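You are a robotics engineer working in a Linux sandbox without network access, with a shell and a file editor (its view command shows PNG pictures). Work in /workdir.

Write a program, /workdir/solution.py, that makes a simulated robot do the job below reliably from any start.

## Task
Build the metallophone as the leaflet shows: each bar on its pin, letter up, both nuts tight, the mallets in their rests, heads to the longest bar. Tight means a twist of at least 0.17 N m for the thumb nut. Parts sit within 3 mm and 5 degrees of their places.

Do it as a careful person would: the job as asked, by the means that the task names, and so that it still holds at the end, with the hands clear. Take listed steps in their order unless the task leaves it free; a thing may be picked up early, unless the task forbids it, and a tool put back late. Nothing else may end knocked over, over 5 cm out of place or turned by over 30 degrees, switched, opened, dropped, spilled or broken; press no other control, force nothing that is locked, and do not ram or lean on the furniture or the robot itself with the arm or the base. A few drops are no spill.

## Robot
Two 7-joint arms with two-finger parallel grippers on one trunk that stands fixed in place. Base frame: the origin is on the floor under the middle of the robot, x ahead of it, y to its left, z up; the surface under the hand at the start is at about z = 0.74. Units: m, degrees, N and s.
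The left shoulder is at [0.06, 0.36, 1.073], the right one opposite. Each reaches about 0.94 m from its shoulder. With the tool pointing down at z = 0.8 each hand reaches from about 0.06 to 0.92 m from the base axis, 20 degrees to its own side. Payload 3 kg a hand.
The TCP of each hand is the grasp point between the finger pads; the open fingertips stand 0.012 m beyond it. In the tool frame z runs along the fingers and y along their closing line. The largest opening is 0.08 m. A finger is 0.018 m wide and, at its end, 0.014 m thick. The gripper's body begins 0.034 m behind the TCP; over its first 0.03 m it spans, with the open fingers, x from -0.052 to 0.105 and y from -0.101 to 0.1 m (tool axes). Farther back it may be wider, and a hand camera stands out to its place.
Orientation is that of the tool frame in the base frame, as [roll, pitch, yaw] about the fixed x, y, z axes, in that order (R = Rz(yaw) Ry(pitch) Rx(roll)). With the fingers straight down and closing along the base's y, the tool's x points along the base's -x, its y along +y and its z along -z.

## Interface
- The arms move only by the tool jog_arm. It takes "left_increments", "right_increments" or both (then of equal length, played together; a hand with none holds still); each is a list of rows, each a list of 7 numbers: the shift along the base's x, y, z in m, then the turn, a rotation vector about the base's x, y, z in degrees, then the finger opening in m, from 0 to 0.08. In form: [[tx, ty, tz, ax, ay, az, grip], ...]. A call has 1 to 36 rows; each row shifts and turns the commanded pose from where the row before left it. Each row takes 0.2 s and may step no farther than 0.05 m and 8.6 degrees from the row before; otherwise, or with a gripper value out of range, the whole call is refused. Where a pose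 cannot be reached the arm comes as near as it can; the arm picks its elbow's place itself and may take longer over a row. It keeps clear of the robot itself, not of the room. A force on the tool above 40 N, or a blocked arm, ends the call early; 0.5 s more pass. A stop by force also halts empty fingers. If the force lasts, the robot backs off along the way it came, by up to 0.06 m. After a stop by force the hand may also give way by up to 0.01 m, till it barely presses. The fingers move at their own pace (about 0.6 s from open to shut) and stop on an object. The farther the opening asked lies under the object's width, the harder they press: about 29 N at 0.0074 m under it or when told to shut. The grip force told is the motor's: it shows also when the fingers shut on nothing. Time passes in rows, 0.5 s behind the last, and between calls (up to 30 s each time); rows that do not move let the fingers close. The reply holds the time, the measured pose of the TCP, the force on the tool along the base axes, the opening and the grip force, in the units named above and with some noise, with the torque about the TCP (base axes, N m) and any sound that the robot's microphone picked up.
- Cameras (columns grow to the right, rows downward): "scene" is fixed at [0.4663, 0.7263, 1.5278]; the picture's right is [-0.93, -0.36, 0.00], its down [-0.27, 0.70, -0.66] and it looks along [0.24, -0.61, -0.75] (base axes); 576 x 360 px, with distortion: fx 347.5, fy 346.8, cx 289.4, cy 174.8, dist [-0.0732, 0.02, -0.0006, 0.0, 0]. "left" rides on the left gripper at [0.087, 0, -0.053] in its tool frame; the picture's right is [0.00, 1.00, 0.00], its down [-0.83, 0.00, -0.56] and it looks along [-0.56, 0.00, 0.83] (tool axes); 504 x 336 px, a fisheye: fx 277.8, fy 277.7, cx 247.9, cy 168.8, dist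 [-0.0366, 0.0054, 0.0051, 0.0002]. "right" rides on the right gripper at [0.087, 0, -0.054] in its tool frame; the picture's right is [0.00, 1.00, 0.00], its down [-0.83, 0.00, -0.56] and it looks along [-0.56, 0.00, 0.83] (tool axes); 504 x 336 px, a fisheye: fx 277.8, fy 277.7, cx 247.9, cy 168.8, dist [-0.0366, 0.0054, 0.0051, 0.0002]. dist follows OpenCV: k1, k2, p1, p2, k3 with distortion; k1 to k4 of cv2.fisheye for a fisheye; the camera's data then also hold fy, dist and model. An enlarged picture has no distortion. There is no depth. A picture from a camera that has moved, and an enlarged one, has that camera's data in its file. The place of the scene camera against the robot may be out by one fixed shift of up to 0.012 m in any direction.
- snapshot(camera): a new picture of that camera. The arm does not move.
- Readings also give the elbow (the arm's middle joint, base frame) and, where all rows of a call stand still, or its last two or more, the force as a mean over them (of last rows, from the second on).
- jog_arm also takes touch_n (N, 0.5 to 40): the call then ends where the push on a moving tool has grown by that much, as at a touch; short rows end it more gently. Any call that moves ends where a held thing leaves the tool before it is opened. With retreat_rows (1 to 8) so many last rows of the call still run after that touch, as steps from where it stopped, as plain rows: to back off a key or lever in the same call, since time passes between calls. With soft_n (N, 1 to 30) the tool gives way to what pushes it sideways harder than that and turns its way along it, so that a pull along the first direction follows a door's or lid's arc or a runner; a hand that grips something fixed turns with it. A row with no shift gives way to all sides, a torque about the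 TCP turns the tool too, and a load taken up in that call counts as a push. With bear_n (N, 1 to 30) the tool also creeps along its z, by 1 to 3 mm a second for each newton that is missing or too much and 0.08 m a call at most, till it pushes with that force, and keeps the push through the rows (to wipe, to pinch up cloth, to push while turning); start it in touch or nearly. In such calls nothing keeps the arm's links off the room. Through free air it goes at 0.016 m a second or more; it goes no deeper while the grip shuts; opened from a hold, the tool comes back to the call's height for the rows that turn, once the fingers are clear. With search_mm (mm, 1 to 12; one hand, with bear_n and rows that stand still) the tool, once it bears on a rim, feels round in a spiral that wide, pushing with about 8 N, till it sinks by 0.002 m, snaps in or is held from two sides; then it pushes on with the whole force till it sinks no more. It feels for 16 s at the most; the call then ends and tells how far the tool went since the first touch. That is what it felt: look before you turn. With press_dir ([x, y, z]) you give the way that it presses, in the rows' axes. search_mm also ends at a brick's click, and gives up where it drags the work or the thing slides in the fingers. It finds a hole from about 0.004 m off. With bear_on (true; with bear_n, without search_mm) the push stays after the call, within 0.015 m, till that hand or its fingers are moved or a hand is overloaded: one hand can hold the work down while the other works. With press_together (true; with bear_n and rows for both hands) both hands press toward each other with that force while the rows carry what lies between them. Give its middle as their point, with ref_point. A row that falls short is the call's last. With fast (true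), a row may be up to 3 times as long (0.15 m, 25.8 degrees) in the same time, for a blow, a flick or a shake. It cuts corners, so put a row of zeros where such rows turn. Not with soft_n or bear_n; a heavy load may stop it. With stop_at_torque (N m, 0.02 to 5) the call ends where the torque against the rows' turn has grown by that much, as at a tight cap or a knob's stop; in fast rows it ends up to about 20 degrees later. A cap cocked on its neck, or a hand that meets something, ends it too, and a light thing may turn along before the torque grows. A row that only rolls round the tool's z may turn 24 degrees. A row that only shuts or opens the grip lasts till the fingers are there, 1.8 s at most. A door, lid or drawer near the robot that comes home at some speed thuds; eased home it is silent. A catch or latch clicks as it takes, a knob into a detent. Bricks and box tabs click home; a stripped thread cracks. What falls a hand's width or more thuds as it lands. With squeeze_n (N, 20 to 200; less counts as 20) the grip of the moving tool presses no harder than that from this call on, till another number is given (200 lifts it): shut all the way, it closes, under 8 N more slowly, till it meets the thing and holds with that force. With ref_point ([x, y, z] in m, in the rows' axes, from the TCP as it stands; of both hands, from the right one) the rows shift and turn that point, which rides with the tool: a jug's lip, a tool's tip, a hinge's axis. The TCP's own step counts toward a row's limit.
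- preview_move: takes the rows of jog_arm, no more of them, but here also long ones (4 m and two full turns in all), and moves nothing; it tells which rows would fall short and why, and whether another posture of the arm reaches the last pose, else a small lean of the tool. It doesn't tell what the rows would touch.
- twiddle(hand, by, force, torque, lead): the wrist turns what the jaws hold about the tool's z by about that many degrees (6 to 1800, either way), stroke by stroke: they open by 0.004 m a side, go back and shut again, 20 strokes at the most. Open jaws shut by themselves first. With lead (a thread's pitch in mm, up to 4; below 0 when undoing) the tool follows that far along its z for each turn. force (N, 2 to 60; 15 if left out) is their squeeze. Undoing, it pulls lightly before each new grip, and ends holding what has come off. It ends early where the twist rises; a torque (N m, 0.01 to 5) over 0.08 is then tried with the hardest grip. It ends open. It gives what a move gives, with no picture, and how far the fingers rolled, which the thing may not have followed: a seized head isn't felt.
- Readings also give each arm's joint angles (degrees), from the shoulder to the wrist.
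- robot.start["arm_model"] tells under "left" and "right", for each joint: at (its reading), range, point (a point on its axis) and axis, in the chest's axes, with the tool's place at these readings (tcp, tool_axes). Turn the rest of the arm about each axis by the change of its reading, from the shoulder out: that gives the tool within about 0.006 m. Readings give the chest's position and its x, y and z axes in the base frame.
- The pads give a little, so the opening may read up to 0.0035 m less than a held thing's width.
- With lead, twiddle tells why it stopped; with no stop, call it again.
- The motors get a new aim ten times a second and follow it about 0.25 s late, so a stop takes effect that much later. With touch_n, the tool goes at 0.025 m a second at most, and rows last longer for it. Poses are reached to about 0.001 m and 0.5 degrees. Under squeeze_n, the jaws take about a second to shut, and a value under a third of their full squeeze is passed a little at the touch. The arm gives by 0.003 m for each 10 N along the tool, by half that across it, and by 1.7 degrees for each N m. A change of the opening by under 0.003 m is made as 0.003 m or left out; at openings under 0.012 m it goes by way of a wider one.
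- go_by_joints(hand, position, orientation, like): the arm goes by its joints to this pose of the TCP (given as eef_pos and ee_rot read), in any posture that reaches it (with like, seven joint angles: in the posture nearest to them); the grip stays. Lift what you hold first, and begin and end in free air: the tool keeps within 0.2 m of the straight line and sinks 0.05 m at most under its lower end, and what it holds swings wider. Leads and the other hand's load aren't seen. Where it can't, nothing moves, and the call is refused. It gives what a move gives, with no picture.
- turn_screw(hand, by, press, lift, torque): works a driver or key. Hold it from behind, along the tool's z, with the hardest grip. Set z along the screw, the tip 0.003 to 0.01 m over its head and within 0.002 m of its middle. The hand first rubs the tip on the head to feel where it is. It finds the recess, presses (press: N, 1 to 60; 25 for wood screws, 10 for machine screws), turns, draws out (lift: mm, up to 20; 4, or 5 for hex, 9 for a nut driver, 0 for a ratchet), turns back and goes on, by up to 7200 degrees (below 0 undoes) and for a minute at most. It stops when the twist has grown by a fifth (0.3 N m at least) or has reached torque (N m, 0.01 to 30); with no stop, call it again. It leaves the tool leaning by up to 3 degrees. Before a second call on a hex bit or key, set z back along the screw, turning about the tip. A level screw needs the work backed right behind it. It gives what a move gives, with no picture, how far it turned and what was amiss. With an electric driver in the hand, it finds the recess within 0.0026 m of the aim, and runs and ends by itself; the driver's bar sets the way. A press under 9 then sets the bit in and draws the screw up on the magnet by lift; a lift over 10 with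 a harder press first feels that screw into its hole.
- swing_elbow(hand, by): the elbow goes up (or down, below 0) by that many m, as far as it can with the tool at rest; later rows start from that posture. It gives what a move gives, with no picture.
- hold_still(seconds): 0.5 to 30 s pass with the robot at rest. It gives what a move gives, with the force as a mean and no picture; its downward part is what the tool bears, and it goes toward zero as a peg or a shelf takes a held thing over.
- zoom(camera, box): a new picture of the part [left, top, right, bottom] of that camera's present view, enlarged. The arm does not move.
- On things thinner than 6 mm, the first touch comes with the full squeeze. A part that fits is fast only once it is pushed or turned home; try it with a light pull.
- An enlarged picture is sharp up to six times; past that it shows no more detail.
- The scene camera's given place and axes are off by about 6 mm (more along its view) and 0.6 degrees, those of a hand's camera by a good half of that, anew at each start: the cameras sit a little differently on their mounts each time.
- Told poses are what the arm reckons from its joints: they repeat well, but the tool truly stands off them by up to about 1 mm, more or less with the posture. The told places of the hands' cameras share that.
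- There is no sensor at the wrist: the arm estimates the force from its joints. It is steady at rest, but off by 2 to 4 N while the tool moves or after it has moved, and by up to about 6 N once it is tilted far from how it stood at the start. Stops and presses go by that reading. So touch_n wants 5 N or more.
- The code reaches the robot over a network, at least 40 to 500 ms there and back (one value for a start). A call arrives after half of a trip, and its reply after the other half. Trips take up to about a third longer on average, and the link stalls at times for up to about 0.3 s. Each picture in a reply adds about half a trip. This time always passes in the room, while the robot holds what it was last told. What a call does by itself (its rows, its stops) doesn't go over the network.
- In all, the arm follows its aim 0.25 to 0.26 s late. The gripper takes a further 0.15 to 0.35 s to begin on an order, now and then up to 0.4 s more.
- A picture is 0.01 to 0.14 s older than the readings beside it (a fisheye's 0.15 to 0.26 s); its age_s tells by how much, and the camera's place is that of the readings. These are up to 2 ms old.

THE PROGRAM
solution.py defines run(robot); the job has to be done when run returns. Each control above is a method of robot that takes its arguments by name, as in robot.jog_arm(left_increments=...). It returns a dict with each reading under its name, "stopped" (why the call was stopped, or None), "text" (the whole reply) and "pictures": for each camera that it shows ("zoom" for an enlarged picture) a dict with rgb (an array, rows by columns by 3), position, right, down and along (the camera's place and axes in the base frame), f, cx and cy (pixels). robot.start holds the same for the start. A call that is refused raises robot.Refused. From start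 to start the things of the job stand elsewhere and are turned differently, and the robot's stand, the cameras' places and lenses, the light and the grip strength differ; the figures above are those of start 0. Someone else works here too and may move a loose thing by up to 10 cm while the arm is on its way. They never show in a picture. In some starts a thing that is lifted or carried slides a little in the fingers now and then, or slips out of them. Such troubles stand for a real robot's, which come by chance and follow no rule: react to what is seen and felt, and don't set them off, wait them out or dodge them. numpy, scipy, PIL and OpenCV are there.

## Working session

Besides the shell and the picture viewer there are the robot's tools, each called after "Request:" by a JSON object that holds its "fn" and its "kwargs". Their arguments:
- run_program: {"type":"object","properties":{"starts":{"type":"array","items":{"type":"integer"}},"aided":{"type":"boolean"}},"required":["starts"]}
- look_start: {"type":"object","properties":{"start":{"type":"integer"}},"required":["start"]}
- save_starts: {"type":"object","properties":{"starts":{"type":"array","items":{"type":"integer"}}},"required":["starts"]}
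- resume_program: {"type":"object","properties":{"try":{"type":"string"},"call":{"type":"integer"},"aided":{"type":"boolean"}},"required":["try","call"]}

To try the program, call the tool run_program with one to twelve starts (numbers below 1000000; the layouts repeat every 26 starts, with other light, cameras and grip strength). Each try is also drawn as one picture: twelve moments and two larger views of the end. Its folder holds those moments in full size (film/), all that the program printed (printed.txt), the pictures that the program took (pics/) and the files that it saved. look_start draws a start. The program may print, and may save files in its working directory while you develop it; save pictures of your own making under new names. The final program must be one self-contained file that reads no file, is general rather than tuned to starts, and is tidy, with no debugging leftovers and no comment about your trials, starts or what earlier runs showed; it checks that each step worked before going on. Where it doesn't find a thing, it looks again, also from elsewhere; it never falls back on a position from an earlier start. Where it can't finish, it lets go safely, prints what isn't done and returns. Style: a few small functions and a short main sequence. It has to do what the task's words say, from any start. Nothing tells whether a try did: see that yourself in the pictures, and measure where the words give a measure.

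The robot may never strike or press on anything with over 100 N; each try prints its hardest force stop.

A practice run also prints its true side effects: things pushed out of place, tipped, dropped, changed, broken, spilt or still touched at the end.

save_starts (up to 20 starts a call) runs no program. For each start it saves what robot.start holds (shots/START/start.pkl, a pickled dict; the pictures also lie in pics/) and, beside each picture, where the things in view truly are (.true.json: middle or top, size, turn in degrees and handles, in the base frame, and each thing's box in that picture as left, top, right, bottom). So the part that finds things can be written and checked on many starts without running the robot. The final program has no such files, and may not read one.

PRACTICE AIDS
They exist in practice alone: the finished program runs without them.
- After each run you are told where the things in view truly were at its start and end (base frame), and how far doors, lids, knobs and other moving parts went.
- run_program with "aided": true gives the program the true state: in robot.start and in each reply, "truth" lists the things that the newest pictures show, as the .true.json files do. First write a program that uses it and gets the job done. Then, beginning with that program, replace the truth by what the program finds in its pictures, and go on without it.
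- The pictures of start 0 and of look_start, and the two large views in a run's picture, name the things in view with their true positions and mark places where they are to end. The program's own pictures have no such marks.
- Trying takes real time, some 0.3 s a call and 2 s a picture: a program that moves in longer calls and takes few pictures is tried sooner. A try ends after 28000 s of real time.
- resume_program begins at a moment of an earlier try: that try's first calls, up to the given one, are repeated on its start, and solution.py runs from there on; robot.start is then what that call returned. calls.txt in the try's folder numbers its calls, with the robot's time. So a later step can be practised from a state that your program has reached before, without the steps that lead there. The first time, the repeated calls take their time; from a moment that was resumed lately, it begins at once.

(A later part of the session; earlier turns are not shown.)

```bash
cd /workdir && cat src/d_view.py src/e_arm.py
```

```text
# ---------------------------------------------------------------- pictures

# log(R/G), log(B/G) and log brightness
PAINTS = dict(red=(1.02, -0.12, 4.15), orange=(0.6, -0.74, 4.45), yellow=(0.19, -1.12, 4.55), green=(-0.59, -0.65, 4.3),
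              teal=(-0.83, -0.05, 4.45), blue=(-0.3, 0.52, 4.3), purple=(0.47, 0.65, 4.5), white=(0.065, -0.125, 5.1),
              wood=(0.4, -0.53, 4.4), felt=(0.82, -0.04, 4.0), walnut=(0.29, -0.22, 3.75), birch=(0.13, -0.26, 4.8),
              brass=(0.27, -1.08, 4.25), black=(0.05, 0.0, 3.2), grey=(0.0, 0.01, 4.1))
GLOSS = dict(brass=[(0.03, -0.75, 5.25), (0.0, -0.04, 5.7)], walnut=[(0.19, -0.13, 3.85)])    # where they mirror the light


class Camera:
    """What is learnt about a camera: how it sits on its mount against the place that is told, and its colour cast."""

    def __init__(self):
        self.mount, self.cast = np.eye(4), np.zeros(3)

    def balance(self, views):
        """Shifts the cast till the table, the frame and the trays in the views have their known colours."""
        tints = np.vstack([view.tints[:220:4, 100:400:4].reshape(-1, 3) for view in views])
        for _ in range(12):
            weights = {paint: likeness(tints - self.cast, PAINTS[paint]) ** 3 for paint in ("birch", "wood", "grey")}
            self.cast = np.mean([w @ (tints - PAINTS[paint]) / w.sum() for paint, w in weights.items()], 0)


def likeness(tints, paint):
    """How much each tint looks like the paint (0 to 1); hue counts most, as gloss pales a colour."""
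    u, v, _ = paint
    du, dv, light = np.moveaxis(tints - paint, -1, 0)
    depth = np.hypot(u, v)
    paler = (du * u + dv * v) / depth / max(0.085, 0.35 * depth)
    hue = (du * v - dv * u) / depth / max(0.085, 0.17 * depth)
    return (1 / (1 + paler ** 2 + hue ** 2 + (light / 0.6) ** 2)).astype(np.float32)


def told_pose(picture):
    T = pose(picture["position"])
    T[:3, :3] = Rotation.from_matrix(np.array([picture["right"], picture["down"], picture["along"]]).T).as_matrix()
    return T


def project(lens, T, points):
    q = (points - T[:3, 3]) @ T[:3, :3]
    if lens.get("model") == "fisheye":
        side = np.hypot(q[..., 0], q[..., 1]) + 1e-12
        angle = np.arctan2(side, q[..., 2])
        scale = angle * np.polyval([*lens["dist"][::-1], 1], angle ** 2) / side
    else:
        scale = 1 / np.maximum(q[..., 2], 1e-6)
    return q[..., :2] * scale[..., None] * (lens["f"], lens.get("fy", lens["f"])) + (lens["cx"], lens["cy"])


class View:
    """One picture, with the boxes of the hand that stand in it."""

    def __init__(self, picture, camera, hand=()):
        self.lens, self.camera, self.hand, self.told = picture, camera, list(hand), told_pose(picture)
        self.rgb = cv2.GaussianBlur(picture["rgb"].astype(np.float32), (0, 0), 0.7)
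        r, g, b = np.moveaxis(np.log(cv2.GaussianBlur(self.rgb, (0, 0), 0.8) + 4), 2, 0)
        self.tints, self.likenesses = np.dstack([r - g, b - g, (r + g + b) / 3]), {}

    @property
    def pose(self):
        return self.told @ self.camera.mount

    @property
    def eye(self):
        return self.pose[:3, 3]

    def pixels(self, points):
        return project(self.lens, self.pose, points)

    def shows(self, points, border=3):
        uv = self.pixels(points)
        return np.all((uv > border) & (uv < np.array(self.rgb.shape[1::-1]) - 1 - border), -1)

    def read(self, image, points):
        """The image's values at a two-dimensional array of points."""
        uv = self.pixels(points).astype(np.float32)
        return cv2.remap(image, uv[..., 0], uv[..., 1], cv2.INTER_LINEAR, borderMode=cv2.BORDER_REPLICATE)

    def likeness(self, paint):
        if paint not in self.likenesses:
            looks = [PAINTS[paint]] + GLOSS.get(paint, [])
            self.likenesses[paint] = np.max([likeness(self.tints - self.camera.cast, look) for look in looks], 0)
        return self.likenesses[paint]


def find_edges(view, model, T, reach, hiders=()):
    """Looks across each of the model's edges for the nearest strong step in colour; from afar, for its paint's end.

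    Gives the edge points, their outward directions, how far out the step lies, how clear it is
    (0 to 1) and the size of a pixel there.
    """
    place, out, paint, outline = model.edges(T, view, hiders)
    by_paint = reach > 2 * MM
    keep = outline & np.isin(paint, list(PAINTS)) if by_paint else slice(None)
    place, out, paint = place[keep], out[keep], paint[keep]
    if not len(place):
        return place, out, np.zeros(0), np.zeros(0), np.zeros(0)
    pixel = 1e-5 / np.linalg.norm(view.pixels(place + 1e-5 * out) - view.pixels(place), axis=1)
    span = np.maximum(reach, 1.5 * pixel)
    count = int(np.clip(np.median(span / pixel) * 2, 4, 24))
    ticks = np.arange(-count - 1, count + 2) / count
    across = place[:, None] + (ticks * span[:, None])[..., None] * out[:, None]
    lever = (np.maximum(pixel * (1 + by_paint), span / count)[:, None] * out)[:, None]
    along = (np.cross(out, unit(place - view.eye)) * 1.5 * pixel[:, None])[:, None]

    def fall(image, rows=slice(None)):
        return sum(view.read(image, (across + k * along - lever)[rows])
                   - view.read(image, (across + k * along + lever)[rows]) for k in range(-2, 3)) / 5

    if by_paint:
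        strength = np.zeros(across.shape[:2])
        for name in set(paint):
            strength[paint == name] = 70 * np.maximum(fall(view.likeness(name), paint == name), 0)
    else:
        strength = np.linalg.norm(fall(view.rgb), axis=2)
    before, here, after = strength[:, :-2], strength[:, 1:-1], strength[:, 2:]
    merit = np.where((here >= before) & (here >= after), here / (here + 25) * np.exp(-ticks[1:-1] ** 2), 0)
    best = np.arange(len(place)), merit.argmax(1)
    bend = np.minimum(before[best] - 2 * here[best] + after[best], -1e-6)
    offset = (ticks[1:-1][best[1]] + np.clip((before[best] - after[best]) / bend / 2, -1, 1) / count) * span
    grain = 10 if by_paint else 3.5 + view.read(view.rgb, place[None])[0].mean(1) / 20
    clear = np.where(merit[best] > 0, here[best] ** 2 / (here[best] ** 2 + grain ** 2), 0)
    return place, out, offset, clear, pixel


def leverage(T, place, out):
    """How far each edge point moves outward for a small shift or turn of T in its own axes."""
    return np.hstack([out @ T[:3, :3], np.cross(place - T[:3, 3], out) @ T[:3, :3]])


def fit(items, views, reach, hiders=(), camera=None):
    """Fits the poses of items (model, guess, spread) to the views, and with them the mount of `camera`.

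    The guesses may be out by `reach` (mm).
    """
    guesses = [guess for _, guess, _ in items] + ([camera.mount] if camera else [])
    firmness = np.concatenate([s for _, _, s in items] + ([spread(5, 0.5)] if camera else [])) ** -2
    poses = guesses
    for reach in [reach * MM] + [r * MM for r in (14, 9, 6, 4, 3, 2, 1.4, 0.9, 0.6) if r <= reach]:
        rows, offsets, weights, scatter = [], [], [], []
        for view in views:
            for i, (model, _, _) in enumerate(items):
                place, out, offset, clear, pixel = find_edges(view, model, poses[i], reach, hiders)
                row = np.zeros((len(place), len(firmness)))
                row[:, 6 * i:6 * i + 6] = leverage(poses[i], place, out)
                if camera:
                    row[:, -6:] = -leverage(view.pose, place, out)
                rows.append(row)
                offsets.append(offset)
                weights.append(clear / (0.2 * MM + reach / 3 + pixel) ** 2)
                scatter.append(np.maximum(reach / 4, pixel / 2))
        rows, offsets, weights, scatter = map(np.concatenate, (rows, offsets, weights, scatter))
        back = np.concatenate([gap(T, guess) for T, guess in zip(poses, guesses)])
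        step = np.zeros(len(firmness))
        for slack in (4, 2, 1, 1, 1):
            weighted = rows.T * weights / (1 + ((offsets - rows @ step) / scatter / slack) ** 2) ** 2
            step = np.linalg.solve(weighted @ rows + np.diag(firmness), weighted @ offsets + firmness * back)
        poses = [T @ twist(s) for T, s in zip(poses, step.reshape(-1, 6))]
        if camera:
            camera.mount = poses[-1]
    return poses[:len(items)]


def support(model, T, views, hiders=()):
    """The share of the model's visible edges that the views bear out; its ends count as much as its sides."""
    found = [find_edges(view, model, T, 1.5 * MM, hiders)[1:] for view in views]
    out, offset, clear, pixel = map(np.concatenate, zip(*found))
    if len(pixel) < 15:
        return 0.0
    weight = 1 / (0.2 * MM + pixel) / np.mean(1 / (0.2 * MM + pixel))
    borne = weight * (np.abs(offset) < 0.25 * MM + 0.6 * pixel) * np.clip(3 * clear - 0.5, 0, 1)
    ends = np.abs(out @ T[:3, 0]) > np.abs(out @ T[:3, 1])
    return (borne.mean() + min((borne[k].sum() + 3 * borne.mean()) / (weight[k].sum() + 3) for k in (ends, ~ends))) / 2


def plan(views, paint, cells):
    """How much each of a grid of points looks like the paint, mostly as seen from above it."""
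    total, weight = 0.0, 1e-4
    for view in views:
        clear = view.shows(cells) & ~hidden(cells.reshape(-1, 3), view.eye, view.hand, 0.0).reshape(cells.shape[:2])
        steep = clear * unit(view.eye - cells)[..., 2] ** 8
        total, weight = total + steep * view.read(view.likeness(paint), cells), weight + steep
    return (total / weight).astype(np.float32)


def search(model, views, low, high, z, yaws, count, cell=2.5 * MM):
    """The level poses at height z, between the corners low and high, where the model's paint shows best."""
    pad = int(np.linalg.norm(model.rows[:, :2], axis=1).max() / cell) + 12
    nx, ny = ((np.array(high) - low) / cell).astype(int)
    grid = np.dstack([*np.mgrid[-pad:nx + pad, -pad:ny + pad] * cell, np.zeros((nx + 2 * pad, ny + 2 * pad))])
    scores = np.ones((len(yaws), nx, ny), np.float32)
    for paint, level, weight, sides in model.patches:
        layer = plan(views, paint, grid + (*low, z + level))
        for score, yaw in zip(scores, yaws):
            contrast = []
            for side in sides:
                steps = np.round(apply(pose(yaw=yaw), side)[..., :2] / cell).astype(int) + pad
                inside, outside = (sum(layer[i:i + nx, j:j + ny] for i, j in spots) / len(spots) for spots in steps)
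                contrast.append(inside - outside)
            blend = 0.35 * np.min(contrast[:2], 0) + 0.5 * np.min(contrast, 0) + 0.15 * np.mean(contrast, 0)
            score *= (np.maximum(blend, 0) + 0.02) ** weight
    best, turn, found = scores.max(0), scores.argmax(0), []
    for _ in range(count):
        i, j = np.unravel_index(best.argmax(), best.shape)
        found.append((best[i, j], pose((low[0] + i * cell, low[1] + j * cell, z), yaws[turn[i, j]])))
        best[max(i - 12, 0):i + 13, max(j - 12, 0):j + 13] = -1
    return found


# ---------------------------------------------------------------- the arms

FLIP = pose(roll=180)   # from the tool's axes to the hand's: x toward the camera, z away from the fingertips
WIDE = 0.08
REACH = 0.708           # the farthest that the wrist is sent from the shoulder
TRAVEL = TABLE + 0.13   # the height of the TCP on its way
TWIST = 0.28            # N m; what the nuts are tightened to, with room for the error of the reading


def hand_boxes(T, opening):
    """Fingers, body and camera of a hand at T."""
    m = Model()
    for side in (-1, 1):
        m.solid((0, side * (opening / MM / 2 + 7), -2), (18, 14, 20))
        m.solid((0, side * (opening / MM / 2 + 14), 21), (22, 26, 26))
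    m.solid((0, 0, 66), (66, 204, 64))
    m.solid((-35, 0, 72), (34, 40, 56))
    m.solid((85, 0, 66), (56, 60, 64))
    return m.solids(T)


class Arm:
    def __init__(self, robot, side):
        self.robot, self.side, self.sign = robot, side, 1 if side == "left" else -1
        self.shoulder = np.array([0.06, 0.36 * self.sign, robot.start["chest position"][2]])
        self.home = pose((0.66, 0.55 * self.sign, 1.02), 180)
        self.note(robot.start)
        self.aim, self.opening, self.camera = self.at, WIDE, Camera()
        self.lens = robot.start["pictures"][side]
        self.lens_place = inv(self.at) @ told_pose(self.lens)

    def note(self, reply):
        roll, pitch, yaw = reply[self.side + "_ee_rot"]
        self.at = pose(reply[self.side + "_eef_pos"], yaw, pitch, roll) @ FLIP
        self.width, self.twist = reply[self.side + "_width"], reply[self.side + "_torque"][2]
        self.joints = reply[self.side + "_joint angles"]
        self.force = np.array(reply[self.side + "_contact_force"])  #dev
        return reply

    def easy_yaw(self, T):
        """The hand's yaw at T that leaves the wrist's joint in the middle of its range."""
        out = T[:3, 3] - self.shoulder
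        return np.degrees(np.arctan2(out[1], out[0])) + 180 - 45 * self.sign

    def heading(self, T):
        """The hand's yaw, counted so that the wrist's joint never passes its stop; and how far that joint is turned."""
        middle = self.easy_yaw(T)
        turn = wrap(np.degrees(np.arctan2(T[1, 0] - T[0, 1], T[0, 0] + T[1, 1])) - middle)
        return middle + turn, abs(turn)

    def stretch(self, T):
        """How far the wrist is from the shoulder with the hand at T."""
        flange = T[:3, 3] + 0.207 * T[:3, 2] - self.shoulder
        up = flange @ T[:3, 2]
        return np.hypot(np.linalg.norm(flange - up * T[:3, 2]) - 0.088, up)

    def reaches(self, T):
        return 0.25 < self.stretch(T) < REACH and self.heading(T)[1] < 156

    def jog(self, poses, **options):
        """Runs through the poses, a row for each; tells whether nothing stopped the hand.

        The robot takes steps only, so `aim` keeps count of them and is drawn toward the readings.
        """
        for first in range(0, len(poses), 36):
            rows = []
            for T in poses[first:first + 36]:
                shift = np.round(T[:3, 3] - self.aim[:3, 3], 4)
                turn = Rotation.from_matrix(T[:3, :3] @ self.aim[:3, :3].T).as_rotvec(degrees=True)
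                rows.append([*map(float, shift), *map(float, turn), float(self.opening)])
                self.aim = pose(self.aim[:3, 3] + shift - T[:3, 3]) @ T
            reply = self.note(self.robot.jog_arm(**{self.side + "_increments": rows}, **options))
            if reply["stopped"] or "out of reach" in reply["text"]:
                self.aim = self.at
                return False
            self.aim = self.aim @ twist(gap(self.aim, self.at) / 4)
        return True

    def path(self, start, goal, step=0.035):
        """Poses straight to the goal, easing in and out, at most `step` apart."""
        yaws = [self.heading(T)[0] for T in (start, goal)]
        leans = [gap(pose(T[:3, 3], yaw), T)[3:] for T, yaw in zip((start, goal), yaws)]
        way, turn = goal[:3, 3] - start[:3, 3], yaws[1] - yaws[0]
        angle = abs(turn) + np.degrees(np.linalg.norm(leans[1] - leans[0]))
        count = int(1.3 * max(np.linalg.norm(way) / step, angle / 8)) + 1
        even = np.arange(1, count + 1) / count
        return [pose(start[:3, 3] + s * way, yaws[0] + s * turn) @ twist(np.r_[0, 0, 0, leans[0] + s * (leans[1] - leans[0])])
                for s in even - 0.3 * np.sin(2 * np.pi * even) / (2 * np.pi)]

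    def move(self, goal, step=0.035, **options):
        return self.jog(self.path(self.aim, goal, step) + [goal], **options)

    def feel(self, goal, step=0.003):
        """Slowly to the goal; stops at a touch."""
        return self.move(goal, step, touch_n=8)

    def stir(self, goal, radius):
        """Down to the goal along a tight spiral, which shakes a hole off any ledge that it meets."""
        count = int(8 * (self.aim[2, 3] - goal[2, 3]) / 0.0015) + 8
        steps = np.arange(1, count + 1)
        radii = radius * np.minimum(np.minimum(steps, count - steps) / 6, 1)
        shifts = np.c_[radii * np.cos(steps * np.pi / 4), radii * np.sin(steps * np.pi / 4),
                       (self.aim[2, 3] - goal[2, 3]) * (1 - steps / count)]
        return self.jog([pose(shift) @ goal for shift in shifts], touch_n=16)

    def travel(self, goal):
        """Up, across and down to the goal; a turn that would overstretch the arm is made nearer to the shoulder."""
        stops = []
        if np.linalg.norm(gap(self.aim, goal) / spread(25, 8)) > 1:
            ends = [raised(T, max(TRAVEL - T[2, 3], 0)) for T in (self.aim, goal)]
            if max(map(self.stretch, self.path(*ends))) > max(REACH, *map(self.stretch, ends)) + 0.004:
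                near = ends[1][:3, 3] + 0.15 * unit((self.shoulder - goal[:3, 3]) * (1, 1, 0))
                stops = [pose(near - T[:3, 3]) @ T for T in ends]
                log("DETOUR", *ends)  #dev
            stops = ends[:1] * int(self.aim[2, 3] < TRAVEL - 0.005) + stops + ends[1:] * int(goal[2, 3] < TRAVEL - 0.005)
        return all(self.move(T) for T in stops + [goal])

    def park(self):
        if np.linalg.norm((self.aim - self.home)[:3, 3]) > 0.02:
            self.travel(self.home)

    def unwind(self):
        """Takes up the first posture again once the upper arm has crept round, which would bring the shoulder to its stop."""
        if abs(self.joints[2]) > 55:
            log("UNWIND", self.side, self.joints)  #dev
            self.park()
            with suppress(self.robot.Refused):
                self.note(self.robot.go_by_joints(hand=self.side, position=self.home[:3, 3].tolist(), orientation=[180, 0, 180],
                                                  like=self.robot.start[self.side + "_joint angles"]))
                self.aim = self.at

    def grip(self, opening):
        self.opening = float(np.clip(opening, 0, WIDE))
        self.jog([self.aim])

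    def turn(self, degrees):
        """Turns the hand about its own axis; gives the twist that it then reads."""
        self.jog([self.aim @ pose(yaw=degrees)])
        return self.twist

    def twiddle(self, degrees):
        """Runs a nut down, and ends open; tells whether the twist stopped it."""
        reply = self.note(self.robot.twiddle(hand=self.side, by=degrees, lead=1.0, torque=TWIST))
        self.aim, self.opening = self.at, self.width
        return bool(reply["stopped"])

    def look(self, point=None, size=0.0):
        """A whole picture; with `size`, also an enlarged one that is about that much across at the point."""
        hand = hand_boxes(self.at, self.width)[:5]
        pictures = [self.robot.snapshot(camera=self.side)["pictures"][self.side]]
        if size:
            T = self.at @ self.lens_place
            half = np.clip(self.lens["f"] * size / 2 / np.linalg.norm(point - T[:3, 3]), 42, 150)
            middle = np.clip(project(self.lens, T, point), half, np.array(self.lens["rgb"].shape[1::-1]) - half)
            box = [int(v) for v in (*(middle - half), *(middle + half))]
            pictures.append(self.robot.zoom(camera=self.side, box=box)["pictures"]["zoom"])
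        return [View(picture, self.camera, hand) for picture in pictures]
```

```bash
cd /workdir && cat src/f_find.py
```

```text
# ---------------------------------------------------------------- finding things

LOOSE = spread(8, (3, 3, 5))                    # how far a lying part may be from its guess
LEVEL = spread((5, 5, 1), (0.03, 0.03, 2))      # the frame stands flat on the table
CLOSE = spread((1, 1, 0.1), (0.03, 0.03, 0.15))  # for the last bit of a fit
HELD = [spread((0.5, 0.5, 3), (0.5, 1, 0.5)), spread((2, 1, 6), (1, 4, 1)), spread((8, 2, 8), (3, 12, 3))]
LETTER = 0.04                                   # the least lettering of a bar's upper face
LIFTS = (0, 22, 44)                             # mm; a lost part may lie on a tray, on the frame or on the bars


class Mishap(Exception):
    """A step went wrong in a way that another attempt may mend; `lost` has to be looked for first."""

    def __init__(self, reason, lost=None):
        super().__init__(reason)
        self.lost = lost


class Unfinished(Exception):
    """A step can't be done."""


class Bench:
    """The arms, the frame and the parts."""

    def __init__(self, robot):
        self.arms = [Arm(robot, "left"), Arm(robot, "right")]
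        self.frame, self.parts = Part("frame", draw_frame(), 14, (22, 29), (0, -19, 19, -38, 38, -57, 57)), list_parts()
        self.rail, self.bars, self.strip = self.parts[0], self.parts[1:9], self.parts[9]
        self.nuts, self.mallets, self.surroundings = self.parts[10:12], self.parts[12:], []

    def use(self, arm):
        """Gets an arm with an empty hand ready, and sends the other one out of its way."""
        for other in self.arms:
            if other is not arm:
                other.park()
        arm.unwind()
        return arm

    def model(self, part):
        """The frame's own edges are faint, so it is drawn with all that sits on it."""
        if part is not self.frame:
            return part.model
        whole = draw_frame()
        for other in self.parts:
            if other.seated:
                whole.join(other.model, other.seat)
        return whole

    def solids(self, but=None):
        things = [p for p in [self.frame] + self.parts if p is not but and p.pose is not None]
        return [box for p in things for box in p.model.solids(p.pose)]

    def over_frame(self, T):
        return self.frame.pose is not None and np.all(np.abs(inv(self.frame.pose) @ T)[:2, 3] < (0.2, 0.125))

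    def note(self, part, T):
        """Takes down a part's pose; what sits on the frame goes with it."""
        if part is self.frame and part.pose is not None:
            for other in self.parts:
                if other.seated:
                    other.pose = T @ inv(part.pose) @ other.pose
        part.pose = T


def best_fit(model, starts, views, hiders):
    """The fit that the views bear out best, and its support, from starts (guess, slack, reach); the first have a small lead."""
    fits = [fit([(model, guess, slack)], views, reach, hiders)[0] for guess, slack, reach in starts]
    supports = np.array([support(model, T, views, hiders) for T in fits])
    best = np.argmax(supports - 0.06 * np.linspace(0, 1, len(fits)))
    return fits[best], supports[best]


def other_ways(part):
    """More starts for a fit: the frame may face the other way, a long part lie farther along its line, a nut lean on a rim."""
    if part.kind == "frame":
        return [(pose((*part.pose[:2, 3], TABLE), yaw_of(part.pose) + 180), LEVEL, reach) for reach in (4, 9, 14)]
    if part.kind != "nut":
        return [(part.pose @ pose_mm(x), LOOSE, 6) for x in (-10, 10, -20, 20)]
    middle = pose(apply(part.pose, (0, 0, 6.5 * MM)), yaw_of(part.pose))
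    return [(middle @ pose(yaw=way, pitch=22) @ pose_mm(z=-6.5, yaw=-way), spread(8, (8, 8, 5)), 9) for way in range(0, 360, 45)]


def measure(bench, part, views, reaches=(2, 4, 9), slacks=(LOOSE,) * 3, more=()):
    """Fits the part to the views, where it may be out by one of `reaches`; tells whether they show it."""
    hiders = bench.solids(but=part)
    if part is bench.frame:
        guess = pose((*part.pose[:2, 3], TABLE), yaw_of(part.pose))
        loose = [box for p in bench.parts if p.pose is not None and not p.seated for box in p.model.solids(p.pose)]
        T, sure = best_fit(bench.model(part), [*((guess, LEVEL, reach) for reach in reaches), *more], views, loose)
        T = fit([(part.model, T, CLOSE)], views, 1.4, hiders)[0]
    else:
        T, sure = best_fit(part.model, [*((part.pose, *start) for start in zip(slacks, reaches)), *more], views, hiders)
    dbg_fit(part, views, T, part.pose, sure, hiders)  #dev
    if sure > part.sure:
        bench.note(part, T)
    return sure > part.sure


def find_stud(bench, nut, views):
    """The nut's seat by the tip of its stud."""
    seat = bench.frame.pose @ nut.seat
    starts = [(seat @ pose_mm(x, y), spread((1.5, 1.5, 0.05), 0.01), 1.4) for x, y in product((0, -1.7, 1.7, -3.4, 3.4), repeat=2)]
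    T, sure = best_fit(draw_stud(), starts, views, nut.model.solids(nut.pose))
    log("stud", round(sure, 2), gap(seat, T)[:3] * 1000, T)  #dev
    return T if sure > 0.6 else seat


def lettering(bar, T, view):
    """How strongly strokes show where the bar's letter belongs; shade and gloss are too smooth to count."""
    spots = np.dstack([*np.mgrid[10:20, -8:9], np.full((10, 17), 6)]) - (BARS[bar.name.split()[0]] / 2, 0, 0)
    light = view.read(view.tints[..., 2], apply(T, spots * MM))
    return np.abs(light - cv2.GaussianBlur(light, (0, 0), 2.5)).mean()


def candidates(bench, part, views, low=(0.5, -0.65), high=(1.0, 0.78), lifts=(0,)):
    """Where the part may lie in the views, about one of `lifts` (mm) higher than on a tray: (merit, pose), the best first.

    Where its height is open, it is fitted to two views.
    """
    yaws = np.arange(0, 360 if part.kind == "mallet" else 180, {"nut": 180, "bar": 4}.get(part.kind, 1.5))
    heights = [TABLE] if part is bench.frame else TABLE + (np.array(lifts) + {"nut": 5, "mallet": 16}.get(part.kind, 11)) * MM
    slack = LEVEL * (2, 2, 3, 1, 1, 2) if part is bench.frame else spread((10, 10, 5), (2, 2, 5)) * len(lifts)
    twins = [p.pose for p in bench.parts if p.name == part.name and p is not part and p.pose is not None]
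    model, found = bench.model(part), []
    for score, guess in [hit for z in heights for hit in search(model, views, low, high, z, yaws, 8) if hit[0] > 0.08]:
        if guess[2, 3] > heights[0] and not bench.over_frame(guess):
            continue
        steepest = sorted(views, key=lambda v: -unit(v.eye - guess[:3, 3])[2] - v.shows(guess[:3, 3], 30))[:min(len(lifts), 2)]
        for turn in (0, 180) if part is bench.frame else (0,):
            T = fit([(model, guess @ pose(yaw=turn), slack)], steepest, 9)[0]
            merit = support(model, T, steepest) + min(score, 0.4)
            if part.kind == "bar":
                T = max((T, T @ pose(yaw=180)), key=lambda way: lettering(part, way, steepest[0]))
            if all(np.linalg.norm((T - twin)[:3, 3]) > 0.018 for twin in twins):
                found.append((merit, T))
    return sorted(found, key=lambda hit: -hit[0])


def recognise(bench, part, found):
    """Takes down the best of the part's candidates; tells whether that is good enough."""
    merit, T = max(found, key=lambda hit: hit[0], default=(0, None))
    log("recognise", part.name, round(merit, 2), T, dbg_err(part, T) if merit else "")  #dev
    if merit > part.sure + 0.15:
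        bench.note(part, T)
    return merit > part.sure + 0.15


def overview(bench, x=0.63):
    """Pictures of the whole table from above."""
    views = []
    for arm, ys in zip(bench.arms, ((0.48, 0.26, 0.05), (-0.36, -0.14))):
        bench.use(arm).grip(WIDE)
        for y in ys:
            arm.travel(pose((x, y, TABLE + 0.29), 180))
            views += arm.look()
    return views


def calibrate(bench, arm):
    """Learns how the hand's camera sits, from close looks at the nearest bars from four sides."""
    bars = [p for p in bench.bars if p.pose is not None]
    bars = sorted(bars, key=lambda p: np.linalg.norm(p.pose[:3, 3] - arm.shoulder))[:4]
    if not bars:
        return False
    middle, views = pose(bars[0].pose[:3, 3]), []
    straight = arm.heading(middle)[0] - wrap(arm.heading(middle)[0] - 180 + 45 * arm.sign)
    for turn, lean in ((-120, 0), (-40, -22), (60, 0), (130, -22)):
        bench.use(arm).travel(middle @ pose(yaw=straight + turn, pitch=lean) @ pose_mm(z=110))
        views += arm.look(middle[:3, 3], 0.15)
    for reach in (9, 2):
        poses = fit([(p.model, settled(p.pose), spread(8, (0.2, 0.2, 3))) for p in bars], views, reach, camera=arm.camera)
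        for bar, T in zip(bars, poses):
            bar.pose = T
    log("calibrate", arm.side, (gap(np.eye(4), arm.camera.mount) / spread(1, 1)).round(2), [round(support(bars[0].model, bars[0].pose, [v]), 2) for v in views], *[p.pose for p in bars])  #dev
    return all(support(bars[0].model, bars[0].pose, [view]) > bars[0].sure for view in views[::2])


def survey(bench):
    """Calibrates both cameras and finds everything; the room beside the far ends of the trays counts as taken."""
    todo = list(bench.arms)
    for _ in range(3):
        views = overview(bench)
        for arm in bench.arms:
            arm.camera.balance([view for view in views if view.camera is arm.camera])
        for bar in bench.bars:
            recognise(bench, bar, candidates(bench, bar, views))
        todo = [arm for arm in todo if not calibrate(bench, arm)]
        if not todo:
            break
    else:
        raise Unfinished("the cameras could not be calibrated")
    for part in [bench.frame] + bench.parts:
        recognise(bench, part, candidates(bench, part, views))
    if bench.frame.pose is not None:
        measure(bench, bench.frame, views, more=other_ways(bench.frame))
    for a, b in (bench.nuts, bench.mallets):
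        if a.pose is not None and b.pose is not None and a.pose[1, 3] < b.pose[1, 3]:
            a.pose, b.pose = b.pose, a.pose
    ys = [part.pose[1, 3] for part in bench.parts if part.pose is not None]
    bench.surroundings = [(pose((1.3, y, TABLE)), np.array([0.49, 0.5, 0.15])) for y in (min(ys) - 0.535, max(ys) + 0.535)]


def look_at(bench, arm, point, height, size=0.0, across=(0, 0, 0)):
    """Takes pictures of a point from the nearest place that shows it well, looking square to `across`."""
    places = [pose((*point[:2], max(point[2] + height, TRAVEL)), yaw) @ pose_mm(back)
              for yaw in range(0, 360, 15) for back in np.array((0, 40, 80, 130)) + (height - 0.1) * 500]
    options = [(3000 * np.linalg.norm((T[:3, 3] - point)[:2]) + 250 * abs(T[:3, 0] @ across) + 300 * (a is not arm)
                + abs(a.heading(T)[0] - a.heading(a.aim)[0]), i, a) for i, T in enumerate(places) for a in bench.arms if a.reaches(T)]
    if not options:
        return []
    _, i, arm = min(options, key=lambda option: option[0])
    bench.use(arm).opening = WIDE
    arm.travel(places[i])
    return arm.look(point, size)


def look_over(bench, arm, part, places, size):
    """Close looks at places along a part; at a mallet from the side, which shows best where it ends."""
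    across = part.pose[:3, 0] * (part.kind == "mallet")
    return [view for x in places for view in look_at(bench, arm, apply(part.pose, (x * MM, 0, 0)), 0.1, size, across)]


def look_round(bench, arm, part, T):
    """Candidates for the part round T, as seen from two places above."""
    spots = [np.r_[T[:2, 3], TABLE] + side * np.array([0.04, 0.05, 0]) for side in (-1, 1)]
    views = [view for spot in spots for view in look_at(bench, arm, spot, 0.24)]
    found = candidates(bench, part, views, T[:2, 3] - 0.14, T[:2, 3] + 0.14, LIFTS) if views else []
    for m, G in found[:2]: log("  round", round(m, 2), G, dbg_err(part, G))  #dev
    return found


def locate(bench, arm, part):
    """Looks for a part that has gone astray: round its last place, and all over the table till the find is a clear one."""
    part.face_up = part.kind not in ("bar", "nut")
    found = [] if part.pose is None else look_round(bench, arm, part, part.pose)
    for x, clear in ((0.63, 0.9), (0.72, 0.75), (0.55, 0.65)):
        if all(merit < clear for merit, _ in found):
            for _, T in candidates(bench, part, overview(bench, x), lifts=LIFTS)[:2]:
                found += look_round(bench, arm, part, T)
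    if not recognise(bench, part, found):
        raise Unfinished(f"the {part.name} is nowhere to be seen")


def inspect(bench, arm, part):
    """Looks closely where a part has come to lie."""
    for _ in range(4):
        views = look_over(bench, arm, part, (0, *part.sights), 0.12)
        if views and part is not bench.frame:
            measure(bench, bench.frame, views)
        if views and measure(bench, part, views):
            return views
        locate(bench, arm, part)
    raise Unfinished(f"the {part.name} can't be made out")


def shows_face(bench, part):
    """Looks closely whether a bar shows its letter, and at which end; or whether a nut has its collar underneath."""
    views = inspect(bench, bench.arms[0], part)
    if part.kind == "nut":
        up, down = (best_fit(draw_nut(way), [(part.pose, LOOSE, 2)], views, bench.solids(but=part))[1] for way in (False, True))
        log("face", part.name, round(up, 2), round(down, 2))  #dev
        return up > down
    ways = part.pose, part.pose @ pose(yaw=180)
    letters = [lettering(part, T, views[0]) for T in ways]
    log("face", part.name, np.array(letters) * 100)  #dev
    lettered = max(letters) > LETTER
    part.pose = ways[np.argmax(letters if lettered else [support(part.model, T, views) for T in ways])]
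    return lettered
```

```bash
cd /workdir && cat src/g_job.py
```

```text
# ---------------------------------------------------------------- choosing a grasp

PLAY = 0.0055   # how much wider than a part the fingers come down, and open to let go
LONG = ("rail", "strip")    # these go over both studs
DROPS = dict(nut=0.0058, mallet=0.004)  # how far over its seat a nut's thread takes, and a rest's notch takes over


def crowding(T, opening, boxes):
    """How many points of a hand at T lie inside the boxes."""
    points = []
    for box, half in hand_boxes(T, opening):
        grid = np.meshgrid(*[np.linspace(-h, h, 2 + int(h / 0.004)) for h in half[:2]], [-half[2], 0.003 - half[2], 0])
        points.append(apply(box, np.stack(grid, -1).reshape(-1, 3)))
    points = np.vstack(points)
    return sum(np.all(np.abs(apply(inv(box), points)) < half, 1).sum() for box, half in boxes
               if np.linalg.norm(box[:3, 3] - T[:3, 3]) < np.linalg.norm(half) + 0.15)


def lowest_release(part, T, boxes):
    """How far over T the hand has to stay for its fingers to clear the boxes, shut and open."""
    for drop in np.linspace(0.013, 0, 27):
        if any(crowding(raised(T, drop - 0.001), part.width + more, boxes) for more in (0, PLAY)):
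            break
    return drop


def grasps(part):
    """Ways to hold the part, as (cost, the hand's pose in the part's axes)."""
    line = pose_mm(0, WALL_Y, yaw=WALL_YAW) if part.kind == "frame" else np.eye(4)
    turns, leans = (part.turns, (0,)) if part.kind == "nut" else ((0, 180), (0, 12, 22, 30, -12, -22))
    for (i, x), (j, tips), turn, lean in product(enumerate(part.holds), enumerate(part.tips), turns, leans):
        z = tips + 12 * np.cos(np.radians(lean)) + 7 * abs(np.sin(np.radians(lean)))
        cost = 14 * i + (abs(x) - part.holds[0]) ** 2 / 60 + 50 * j + max(lean, -1.5 * lean)
        cost += 60 * (part.kind in ("bar", "mallet") and turn != 0)     # the camera is to see the hole, or the head
        yield cost, line @ pose_mm(x, 0, z, yaw=turn, pitch=-lean)


def choose(bench, part, goals, failed=()):
    """The best (arm, grasp, goal) among the goals (cost, pose); hand poses that have failed come last."""
    here, options = settled(part.pose), []
    for arm, (cost, grasp) in product(bench.arms, grasps(part)):
        start = here @ grasp
        if arm.reaches(start) and arm.reaches(raised(start, 0.06)):
            cost += 100 * sum(np.linalg.norm(gap(start, T) / spread(8, 20)) < 1 for T in failed)
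            cost += 30 * abs(start[1, 1]) * (part.kind == "nut")        # along a tray there is more room than across it
            for extra, goal in goals:
                if arm.reaches(goal @ grasp):
                    (a, wrist_a), (b, wrist_b) = arm.heading(start), arm.heading(goal @ grasp)
                    options.append((cost + extra + abs(a - b) / 20 + max(wrist_a, wrist_b) / 50, arm, grasp, goal))
    if not options:
        raise Unfinished(f"the {part.name} is out of reach")
    floor = np.clip(here[2, 3] - 0.004 * (part.kind == "mallet"), TABLE - 0.002, TABLE + 0.0055)
    boxes = bench.solids(but=part) + bench.surroundings + [(pose((0.8, 0, floor - 0.5)), np.array([1, 1, 0.5]))]
    best = (np.inf,)
    for cost, arm, grasp, goal in sorted(options, key=lambda option: option[0]):
        if cost >= best[0]:
            break
        hits = (crowding(here @ grasp, part.width + PLAY, boxes + part.model.solids(here))
                + crowding(raised(goal @ grasp, 0.0125), part.width, boxes))
        best = min(best, (cost + 150 * np.log1p(hits), arm, grasp, goal), key=lambda option: option[0])
    log("choose", part.name, round(best[0]), best[1].side, best[2], best[3], best[1].joints)  #dev
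    return best[1:]


# ---------------------------------------------------------------- handling a part

def focus(part, T, hand):
    """Where to look closely: at the part, between the fingers and the camera."""
    return T[:3, 3] if part.kind == "nut" else apply(hand, (0.04, 0, hand[:3, 2] @ (T - hand)[:3, 3]))


def pick(bench, arm, part, grasp):
    """Looks at the part while coming down and grips it; gives its pose in the hand."""
    views = look_over(bench, arm, part, part.sights, 0.08)
    bench.use(arm)
    expected = settled(part.pose)
    for height, arm.opening, reaches, go in ((0.07, WIDE, (6, 20), arm.travel), (0.028, part.width + 0.03, (2, 6), arm.feel)):
        hand = settled(part.pose) @ grasp
        if not go(raised(hand, height)):
            raise Mishap("the hand didn't get there")
        latest = arm.look(focus(part, part.pose, hand), 0.12)
        views += latest
        if not (measure(bench, part, views, reaches, more=other_ways(part))
                and support(part.model, part.pose, latest, bench.solids(but=part)) > part.sure - 0.1):
            raise Mishap("it isn't where it was", part)
        if np.degrees(np.linalg.norm(gap(expected, part.pose)[3:])) > 12:
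            raise Mishap("it lies otherwise than it seemed")
    if part.kind == "bar": log("letter", part.name, np.array([lettering(part, T, v) for v in views for T in (part.pose, part.pose @ pose(yaw=180))]))  #dev
    hand = settled(part.pose) @ grasp
    arm.grip(part.width + PLAY)
    arm.feel(hand, 0.005)
    if arm.at[2, 3] > hand[2, 3] + 0.001:
        log("blocked", (gap(hand, arm.at) / spread(1, 1)).round(1), arm.force)  #dev
        if (inv(settled(part.pose)) @ arm.at)[2, 3] > (part.tips[-1] + 14) * MM:
            raise Mishap("the fingers met something", part)
        arm.move(raised(hand, arm.at[2, 3] + 0.001 - hand[2, 3]))
    arm.grip(0)
    log("gripped", arm.width, inv(arm.at) @ part.pose, (gap(hand, arm.at) / spread(1, 1)).round(1), arm.force)  #dev
    check_grip(arm, part)
    held, planned = inv(arm.at) @ part.pose, inv(grasp)
    return pose((held - planned)[:3, 3] * (1, 0, 1)) @ planned


def holds(arm, part):
    return abs(arm.width - part.width) < 0.004


def check_grip(arm, part):
    if not holds(arm, part):
        raise Mishap("it isn't in the fingers", part)


def check_hold(bench, arm, part, held):
    """Looks at the held part; gives its pose in the hand and the pictures."""
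    check_grip(arm, part)
    part.pose = arm.at @ held
    views = arm.look(focus(part, part.pose, arm.at), 0.12)
    if not measure(bench, part, views, (2, 6, 14), HELD):
        raise Mishap("it has moved in the fingers", part)
    log("held", inv(arm.at) @ part.pose)  #dev
    return inv(arm.at) @ part.pose, views


def anchor(bench, part, views):
    """The frame's pose as far as this part goes: bars go by the pin rail, and nuts by their stud."""
    if not measure(bench, bench.frame, views):
        raise Mishap("the frame isn't where it was", bench.frame)
    frame, rail = bench.frame.pose, bench.rail
    if part.kind == "bar" and measure(bench, rail, views, [1.4], [CLOSE]):
        return rail.pose @ inv(rail.seat)
    if part.kind == "nut":
        return find_stud(bench, part, views) @ inv(part.seat)
    return frame


def miss(part, goal):
    """How far off, sideways, the part would come down where it matters."""
    xs = {"rail": (-STUD_X, STUD_X), "strip": (-STUD_X, STUD_X), "mallet": (-50, 85), "nut": (0,)}.get(part.kind, (0, 35))
    points = np.outer(xs, (MM, 0, 0))
    return np.linalg.norm((apply(part.pose, points) - apply(goal, points))[:, :2], axis=1).max()


def comes_free(arm):
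    """Lifts a nut and moves it to both sides; tells whether what lies beside it stays behind rather than comes along."""
    spots = np.dstack([*np.mgrid[16:46, -25:26], np.full((30, 51), -12)]) * MM

    def hues(view, hand):
        return view.read(view.tints[..., 0] - view.tints[..., 1], apply(hand, spots))

    start, lifted, changes = arm.at, raised(arm.aim, 0.022), []
    before = hues(arm.look()[0], start)
    arm.move(lifted, 0.01)
    for aside in (-9, 9):
        arm.move(lifted @ pose_mm(0, aside), 0.01)
        view = arm.look()[0]
        changes.append([np.abs(hues(view, hand) - before).mean() for hand in (start, arm.at)])
    on_table, at_hand = np.mean(changes, 0)
    log("comes_free", np.array([on_table, at_hand]) * 100)  #dev
    return on_table < max(at_hand, 0.16)


def carry(arm, part, goal):
    start = arm.aim
    if part.kind != "nut":
        arm.move(raised(start, 0.02), 0.01)
    elif not comes_free(arm):
        set_down(arm, part, start)
        raise Unfinished("a thumb nut is stuck fast to its tray")
    check_grip(arm, part)
    if not arm.travel(goal):
        raise Mishap("the hand didn't get there", part)


def line_up(bench, arm, part, held, place):
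    """Brings the held part over its seat by eye; gives its pose in the hand and the seat's pose."""
    for attempt in range(5):
        held, views = check_hold(bench, arm, part, held)
        goal = anchor(bench, part, views) @ place
        log("align", round(miss(part, goal) * 1000, 2), (gap(goal, part.pose) / spread(1, 1)).round(2))  #dev
        if attempt and miss(part, goal) < (0.6 + 0.15 * attempt) * MM:
            break
        if attempt:
            arm.move(raised(arm.aim, 0.006))
        arm.move(raised(goal @ inv(held), part.hover))
    return held, goal


def insert(bench, arm, part, held, place):
    """Lowers the held part onto its seat, or as near over it as the fingers can go.

    The eye is least sure along its line of sight, so further attempts aim a little nearer and farther.
    """
    for attempt, nearer in enumerate((0, 1.3, -1.3, 0)):
        held, goal = line_up(bench, arm, part, held, place)
        hand = goal @ inv(held) @ pose_mm(nearer)
        arm.move(raised(hand, part.hover))
        drop = max(DROPS.get(part.kind, 0), lowest_release(part, hand, bench.solids(but=part)))
        if part.kind in LONG:
            arm.stir(raised(hand, 0.07 - place[2, 3]), (2 + 0.7 * attempt) * MM)
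        if part.kind not in LONG or arm.at[2, 3] < hand[2, 3] + 0.073 - place[2, 3]:
            arm.feel(raised(hand, drop))
        after, _ = check_hold(bench, arm, part, held)
        log("lowered", round(drop * 1000, 1), (gap(goal, part.pose) / spread(1, 1)).round(2), arm.force)  #dev
        if part.pose[2, 3] < goal[2, 3] + drop + 0.003 and tilt_of(inv(held) @ after) < 3:
            return
        held = after
        arm.move(raised(hand, part.hover + 0.012), 0.005)
    raise Mishap("it won't go onto its seat", part)


def set_down(arm, part, hand):
    """Lowers the held part till it stands, with the hand at about this pose."""
    arm.travel(raised(hand, 0.035))
    arm.feel(hand)
    let_go(arm, part)


def lay_down(bench, arm, part, held, goal):
    """Sets the held part down at the goal on the frame, with the fingertips just clear."""
    hand = goal @ inv(check_hold(bench, arm, part, held)[0])
    set_down(arm, part, raised(hand, lowest_release(part, hand, bench.solids(but=part))))


def let_go(arm, part):
    arm.grip(part.width + PLAY)
    arm.move(raised(arm.aim, 0.035), 0.01)


def hand_over(bench, giver, part, held):
    """Passes the held part face to face to the other hand, which so holds it the other way up; gives that hand and its hold."""
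    taker = bench.arms[1 - bench.arms.index(giver)]
    taker.unwind()
    carry(giver, part, pose((0.62, 0, TABLE + 0.21), 180, roll=90 * giver.sign))
    grasp, middle = inv(check_hold(bench, giver, part, held)[0]), part.model.boxes[0][0]
    turned = part.pose @ middle @ pose(roll=180) @ inv(middle)
    beside = grasp[0, 3] - np.copysign(0.027, grasp[0, 3]) if part.kind == "bar" else 0
    across = 90 * taker.sign * (part.kind == "nut")
    hand = turned @ pose((beside, 0, (part.tips[0] + 12) * MM), across - yaw_of(grasp))
    taker.opening = part.width + 0.02
    if taker.move(hand @ pose_mm(z=70)) and taker.feel(hand, 0.005):
        taker.grip(0)
    log("handed", taker.width, taker.at, taker.force, giver.force, taker.joints)  #dev
    keeps, leaves = (taker, giver) if holds(taker, part) else (giver, taker)
    leaves.grip(part.width + 0.02)
    leaves.move(leaves.aim @ pose_mm(z=70), 0.01)
    leaves.park()
    return keeps, inv(keeps.at) @ (turned if keeps is taker else part.pose)


def in_place(bench, part):
    """Whether the part lies on its seat; if so it goes with the frame from now on."""
    seat = bench.frame.pose @ part.seat
    part.pose = min((part.pose @ pose(yaw=turn) for turn in part.turns), key=lambda T: np.linalg.norm(gap(seat, T)[3:]))
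    off = gap(seat, part.pose) / spread(1, 1)
    log("offset", part.name, off.round(2))  #dev
    angle = np.abs(off[3:5] if part.kind == "nut" else off[4:]).max()
    aside, above = dict(mallet=(1.8, 3), nut=(5, 8), strip=(5, 6)).get(part.kind, (5, 4))   # on pins and studs, a miss is a gross one
    part.seated = np.hypot(*off[:2]) < aside and -7 < off[2] < above and angle < 4
    return part.seated


def recover(bench, arm, part, origin, mishap):
    """Puts back what the hand still holds, and looks for what has gone astray."""
    log("MISHAP", part.name, mishap)  #dev
    if arm.opening == 0 and arm.width > 0.003:
        part.pose = origin[0]
        arm.move(raised(arm.aim, 0.02), 0.01)
        set_down(arm, part, origin[1])
    else:
        if arm.opening == 0:
            part.pose = pose(arm.at[:3, 3])
        arm.move(raised(arm.aim, 0.04), 0.01)
    if mishap.lost:
        locate(bench, arm, mishap.lost)


# ---------------------------------------------------------------- the job

def bring_frame_near(bench):
    """Sets the frame between the trays, studs to the back, where both hands reach it."""
    frame = bench.frame
    if frame.pose is None:
        locate(bench, bench.arms[0], frame)
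    ys = np.array([p.pose[1, 3] for p in bench.bars if p.pose is not None])
    goal = pose((0.68, (ys[ys > frame.pose[1, 3]].min() + ys[ys < frame.pose[1, 3]].max()) / 2, TABLE), -90)
    failed = []
    for _ in range(8):
        if np.linalg.norm(gap(goal, frame.pose) / spread(12, 4)) < 1:
            return
        arm, grasp, _ = choose(bench, frame, [(0, goal)], failed)
        origin = frame.pose, frame.pose @ grasp
        try:
            held = pick(bench, arm, frame, grasp)
        except Mishap as mishap:
            failed.append(origin[1])
            recover(bench, arm, frame, origin, mishap)
            continue
        hand = goal @ inv(held)
        if arm.move(raised(arm.aim, 0.032), 0.01) and holds(arm, frame):    # if it slips, it is set down where it is
            arm.move(raised(hand, 0.032), 0.02)
        log("frame carried", arm.width)  #dev
        arm.move(raised(arm.aim, hand[2, 3] - arm.aim[2, 3]), 0.004, touch_n=16)
        frame.pose = arm.at @ held
        let_go(arm, frame)
        inspect(bench, arm, frame)
    raise Unfinished("the frame can't be brought within reach")


def turn_over(bench, part, failed):
    """Lays a part that is face down on its rest, the other way up."""
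    arm, grasp, _ = choose(bench, part, [(0, settled(part.pose))], failed)
    origin = part.pose, settled(part.pose) @ grasp
    try:
        held = pick(bench, arm, part, grasp)
        origin = part.pose, arm.at
        arm, held = hand_over(bench, arm, part, held)
        goal = min((bench.frame.pose @ part.rest @ pose(yaw=turn) for turn in (0, 180)), key=lambda T: arm.heading(T @ inv(held))[1])
        origin = goal, goal @ inv(held)
        if not arm.travel(raised(origin[1], 0.035)):
            raise Mishap("the hand didn't get there", part)
        lay_down(bench, arm, part, held, goal)
        part.pose = goal
    except Mishap as mishap:
        failed.append(origin[1])
        recover(bench, arm, part, origin, mishap)


def install(bench, part):
    """Brings a part onto its seat, by way of its rest where it has to change hands.

    Nothing stops a mallet lengthwise, so a hand that has missed that way aims off by as much the next time.
    """
    failed, aim_off = [], dict.fromkeys(bench.arms, 0.0)
    for _ in range(10):
        if part.pose is None:
            locate(bench, bench.arms[0], part)
        if not (part.face_up or shows_face(bench, part)):
            turn_over(bench, part, failed)
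            continue
        frame, part.face_up = bench.frame.pose, True
        places = [(0, part.seat)] + [(45, part.rest)] * int(np.linalg.norm((frame @ part.rest - part.pose)[:2, 3]) > 0.03)
        arm, grasp, goal = choose(bench, part, [(cost, frame @ T @ pose(yaw=turn)) for cost, T in places for turn in part.turns], failed)
        place, origin = inv(frame) @ goal, (part.pose, settled(part.pose) @ grasp)
        try:
            held = pick(bench, arm, part, grasp)
            origin = part.pose, arm.at
            if np.allclose(place[:3, 3], part.seat[:3, 3]):
                carry(arm, part, raised(goal @ inv(held), part.hover + (0.04 if part.kind in LONG else 0.014)))
                insert(bench, arm, part, held, place @ pose((aim_off[arm], 0, 0)))
                if part.kind == "nut":
                    arm.twiddle(900)
                let_go(arm, part)
            else:
                carry(arm, part, raised(goal @ inv(held), 0.035))
                lay_down(bench, arm, part, held, goal)
            part.pose = bench.frame.pose @ place
            inspect(bench, arm, part)
            if in_place(bench, part):
                return
            if part.kind == "mallet":
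                aim_off[arm] -= 0.7 * np.clip(gap(bench.frame.pose @ part.seat, part.pose)[0], -3 * MM, 3 * MM)
        except Mishap as mishap:
            failed.append(origin[1])
            recover(bench, arm, part, origin, mishap)
    raise Unfinished(f"the {part.name} isn't in its place")


def stands_twist(arm, nut):
    """Turns the nut on by small steps in the hardest grip, till the readings show it tight or its corners force the fingers apart."""
    arm.grip(nut.width + PLAY)
    idle = np.mean([arm.turn(-1) for _ in range(8)])
    arm.grip(0)
    twists, widths = [0.0] * 4, []
    for _ in range(24):
        twists.append(arm.turn(-2) - idle)
        widths.append(arm.width)
        if np.mean(twists[-4:]) > TWIST or arm.width > min(widths) + 0.0007:
            log("idle", round(idle, 2))  #dev
            log("twists", np.array(twists[4:]), [round(w * 1000, 1) for w in widths])  #dev
            return True
    log("twists NOT", np.array(twists[4:]), [round(w * 1000, 1) for w in widths])  #dev
    return False


def tighten(bench, nut):
    """Runs a nut that is on its thread down onto the strip; one that doesn't look quite down has to stand the twist twice."""
    stood = 0
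    for _ in range(6):
        arm = min(bench.arms, key=lambda a: np.linalg.norm(a.shoulder - nut.pose[:3, 3]))
        bench.use(arm).opening = nut.width + 2 * PLAY
        hand = pose((*nut.pose[:2, 3], (bench.frame.pose @ nut.seat)[2, 3] + 0.018), arm.easy_yaw(nut.pose) + 20)
        arm.travel(raised(hand, 0.02))
        arm.feel(hand)
        if not arm.twiddle(1080):
            arm.move(raised(hand, -0.002))
            arm.twiddle(900)
        arm.move(raised(hand, -0.002))
        stood = stood + 1 if stands_twist(arm, nut) else 0
        let_go(arm, nut)
        inspect(bench, arm, nut)
        if not in_place(bench, nut):
            install(bench, nut)
        elif stood > (gap(bench.frame.pose @ nut.seat, nut.pose)[2] > 0.002):
            return
    raise Unfinished("a thumb nut isn't tight")


def fit_all(bench, parts):
    """Installs the parts in their order, and looks them over again, as one may have upset another."""
    for _ in range(3):
        for part in parts:
            if not part.seated:
                install(bench, part)
        for part in parts[:-1]:
            inspect(bench, bench.arms[0], part)
            in_place(bench, part)
        if all(part.seated for part in parts):
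            return
    raise Unfinished("parts keep coming out of place")


def clear_hands(bench):
    for arm in bench.arms:
        if arm.opening == 0:
            arm.feel(raised(arm.aim, TABLE + 0.012 - arm.aim[2, 3]))
            arm.grip(arm.width + PLAY)
            arm.move(raised(arm.aim, 0.035), 0.01)
        arm.park()


def run(robot):
    bench = Bench(robot)
    try:
        survey(bench)
        bring_frame_near(bench)
        install(bench, bench.rail)
        fit_all(bench, bench.bars)
        install(bench, bench.strip)
        for nut in bench.nuts:
            install(bench, nut)
            tighten(bench, nut)
        fit_all(bench, bench.mallets)
        print("The metallophone is built.")
    except (Unfinished, robot.Refused) as reason:
        print(f"Not done: {reason}. Not in place:", ", ".join(part.name for part in bench.parts if not part.seated) or "nothing")
    clear_hands(bench)
```

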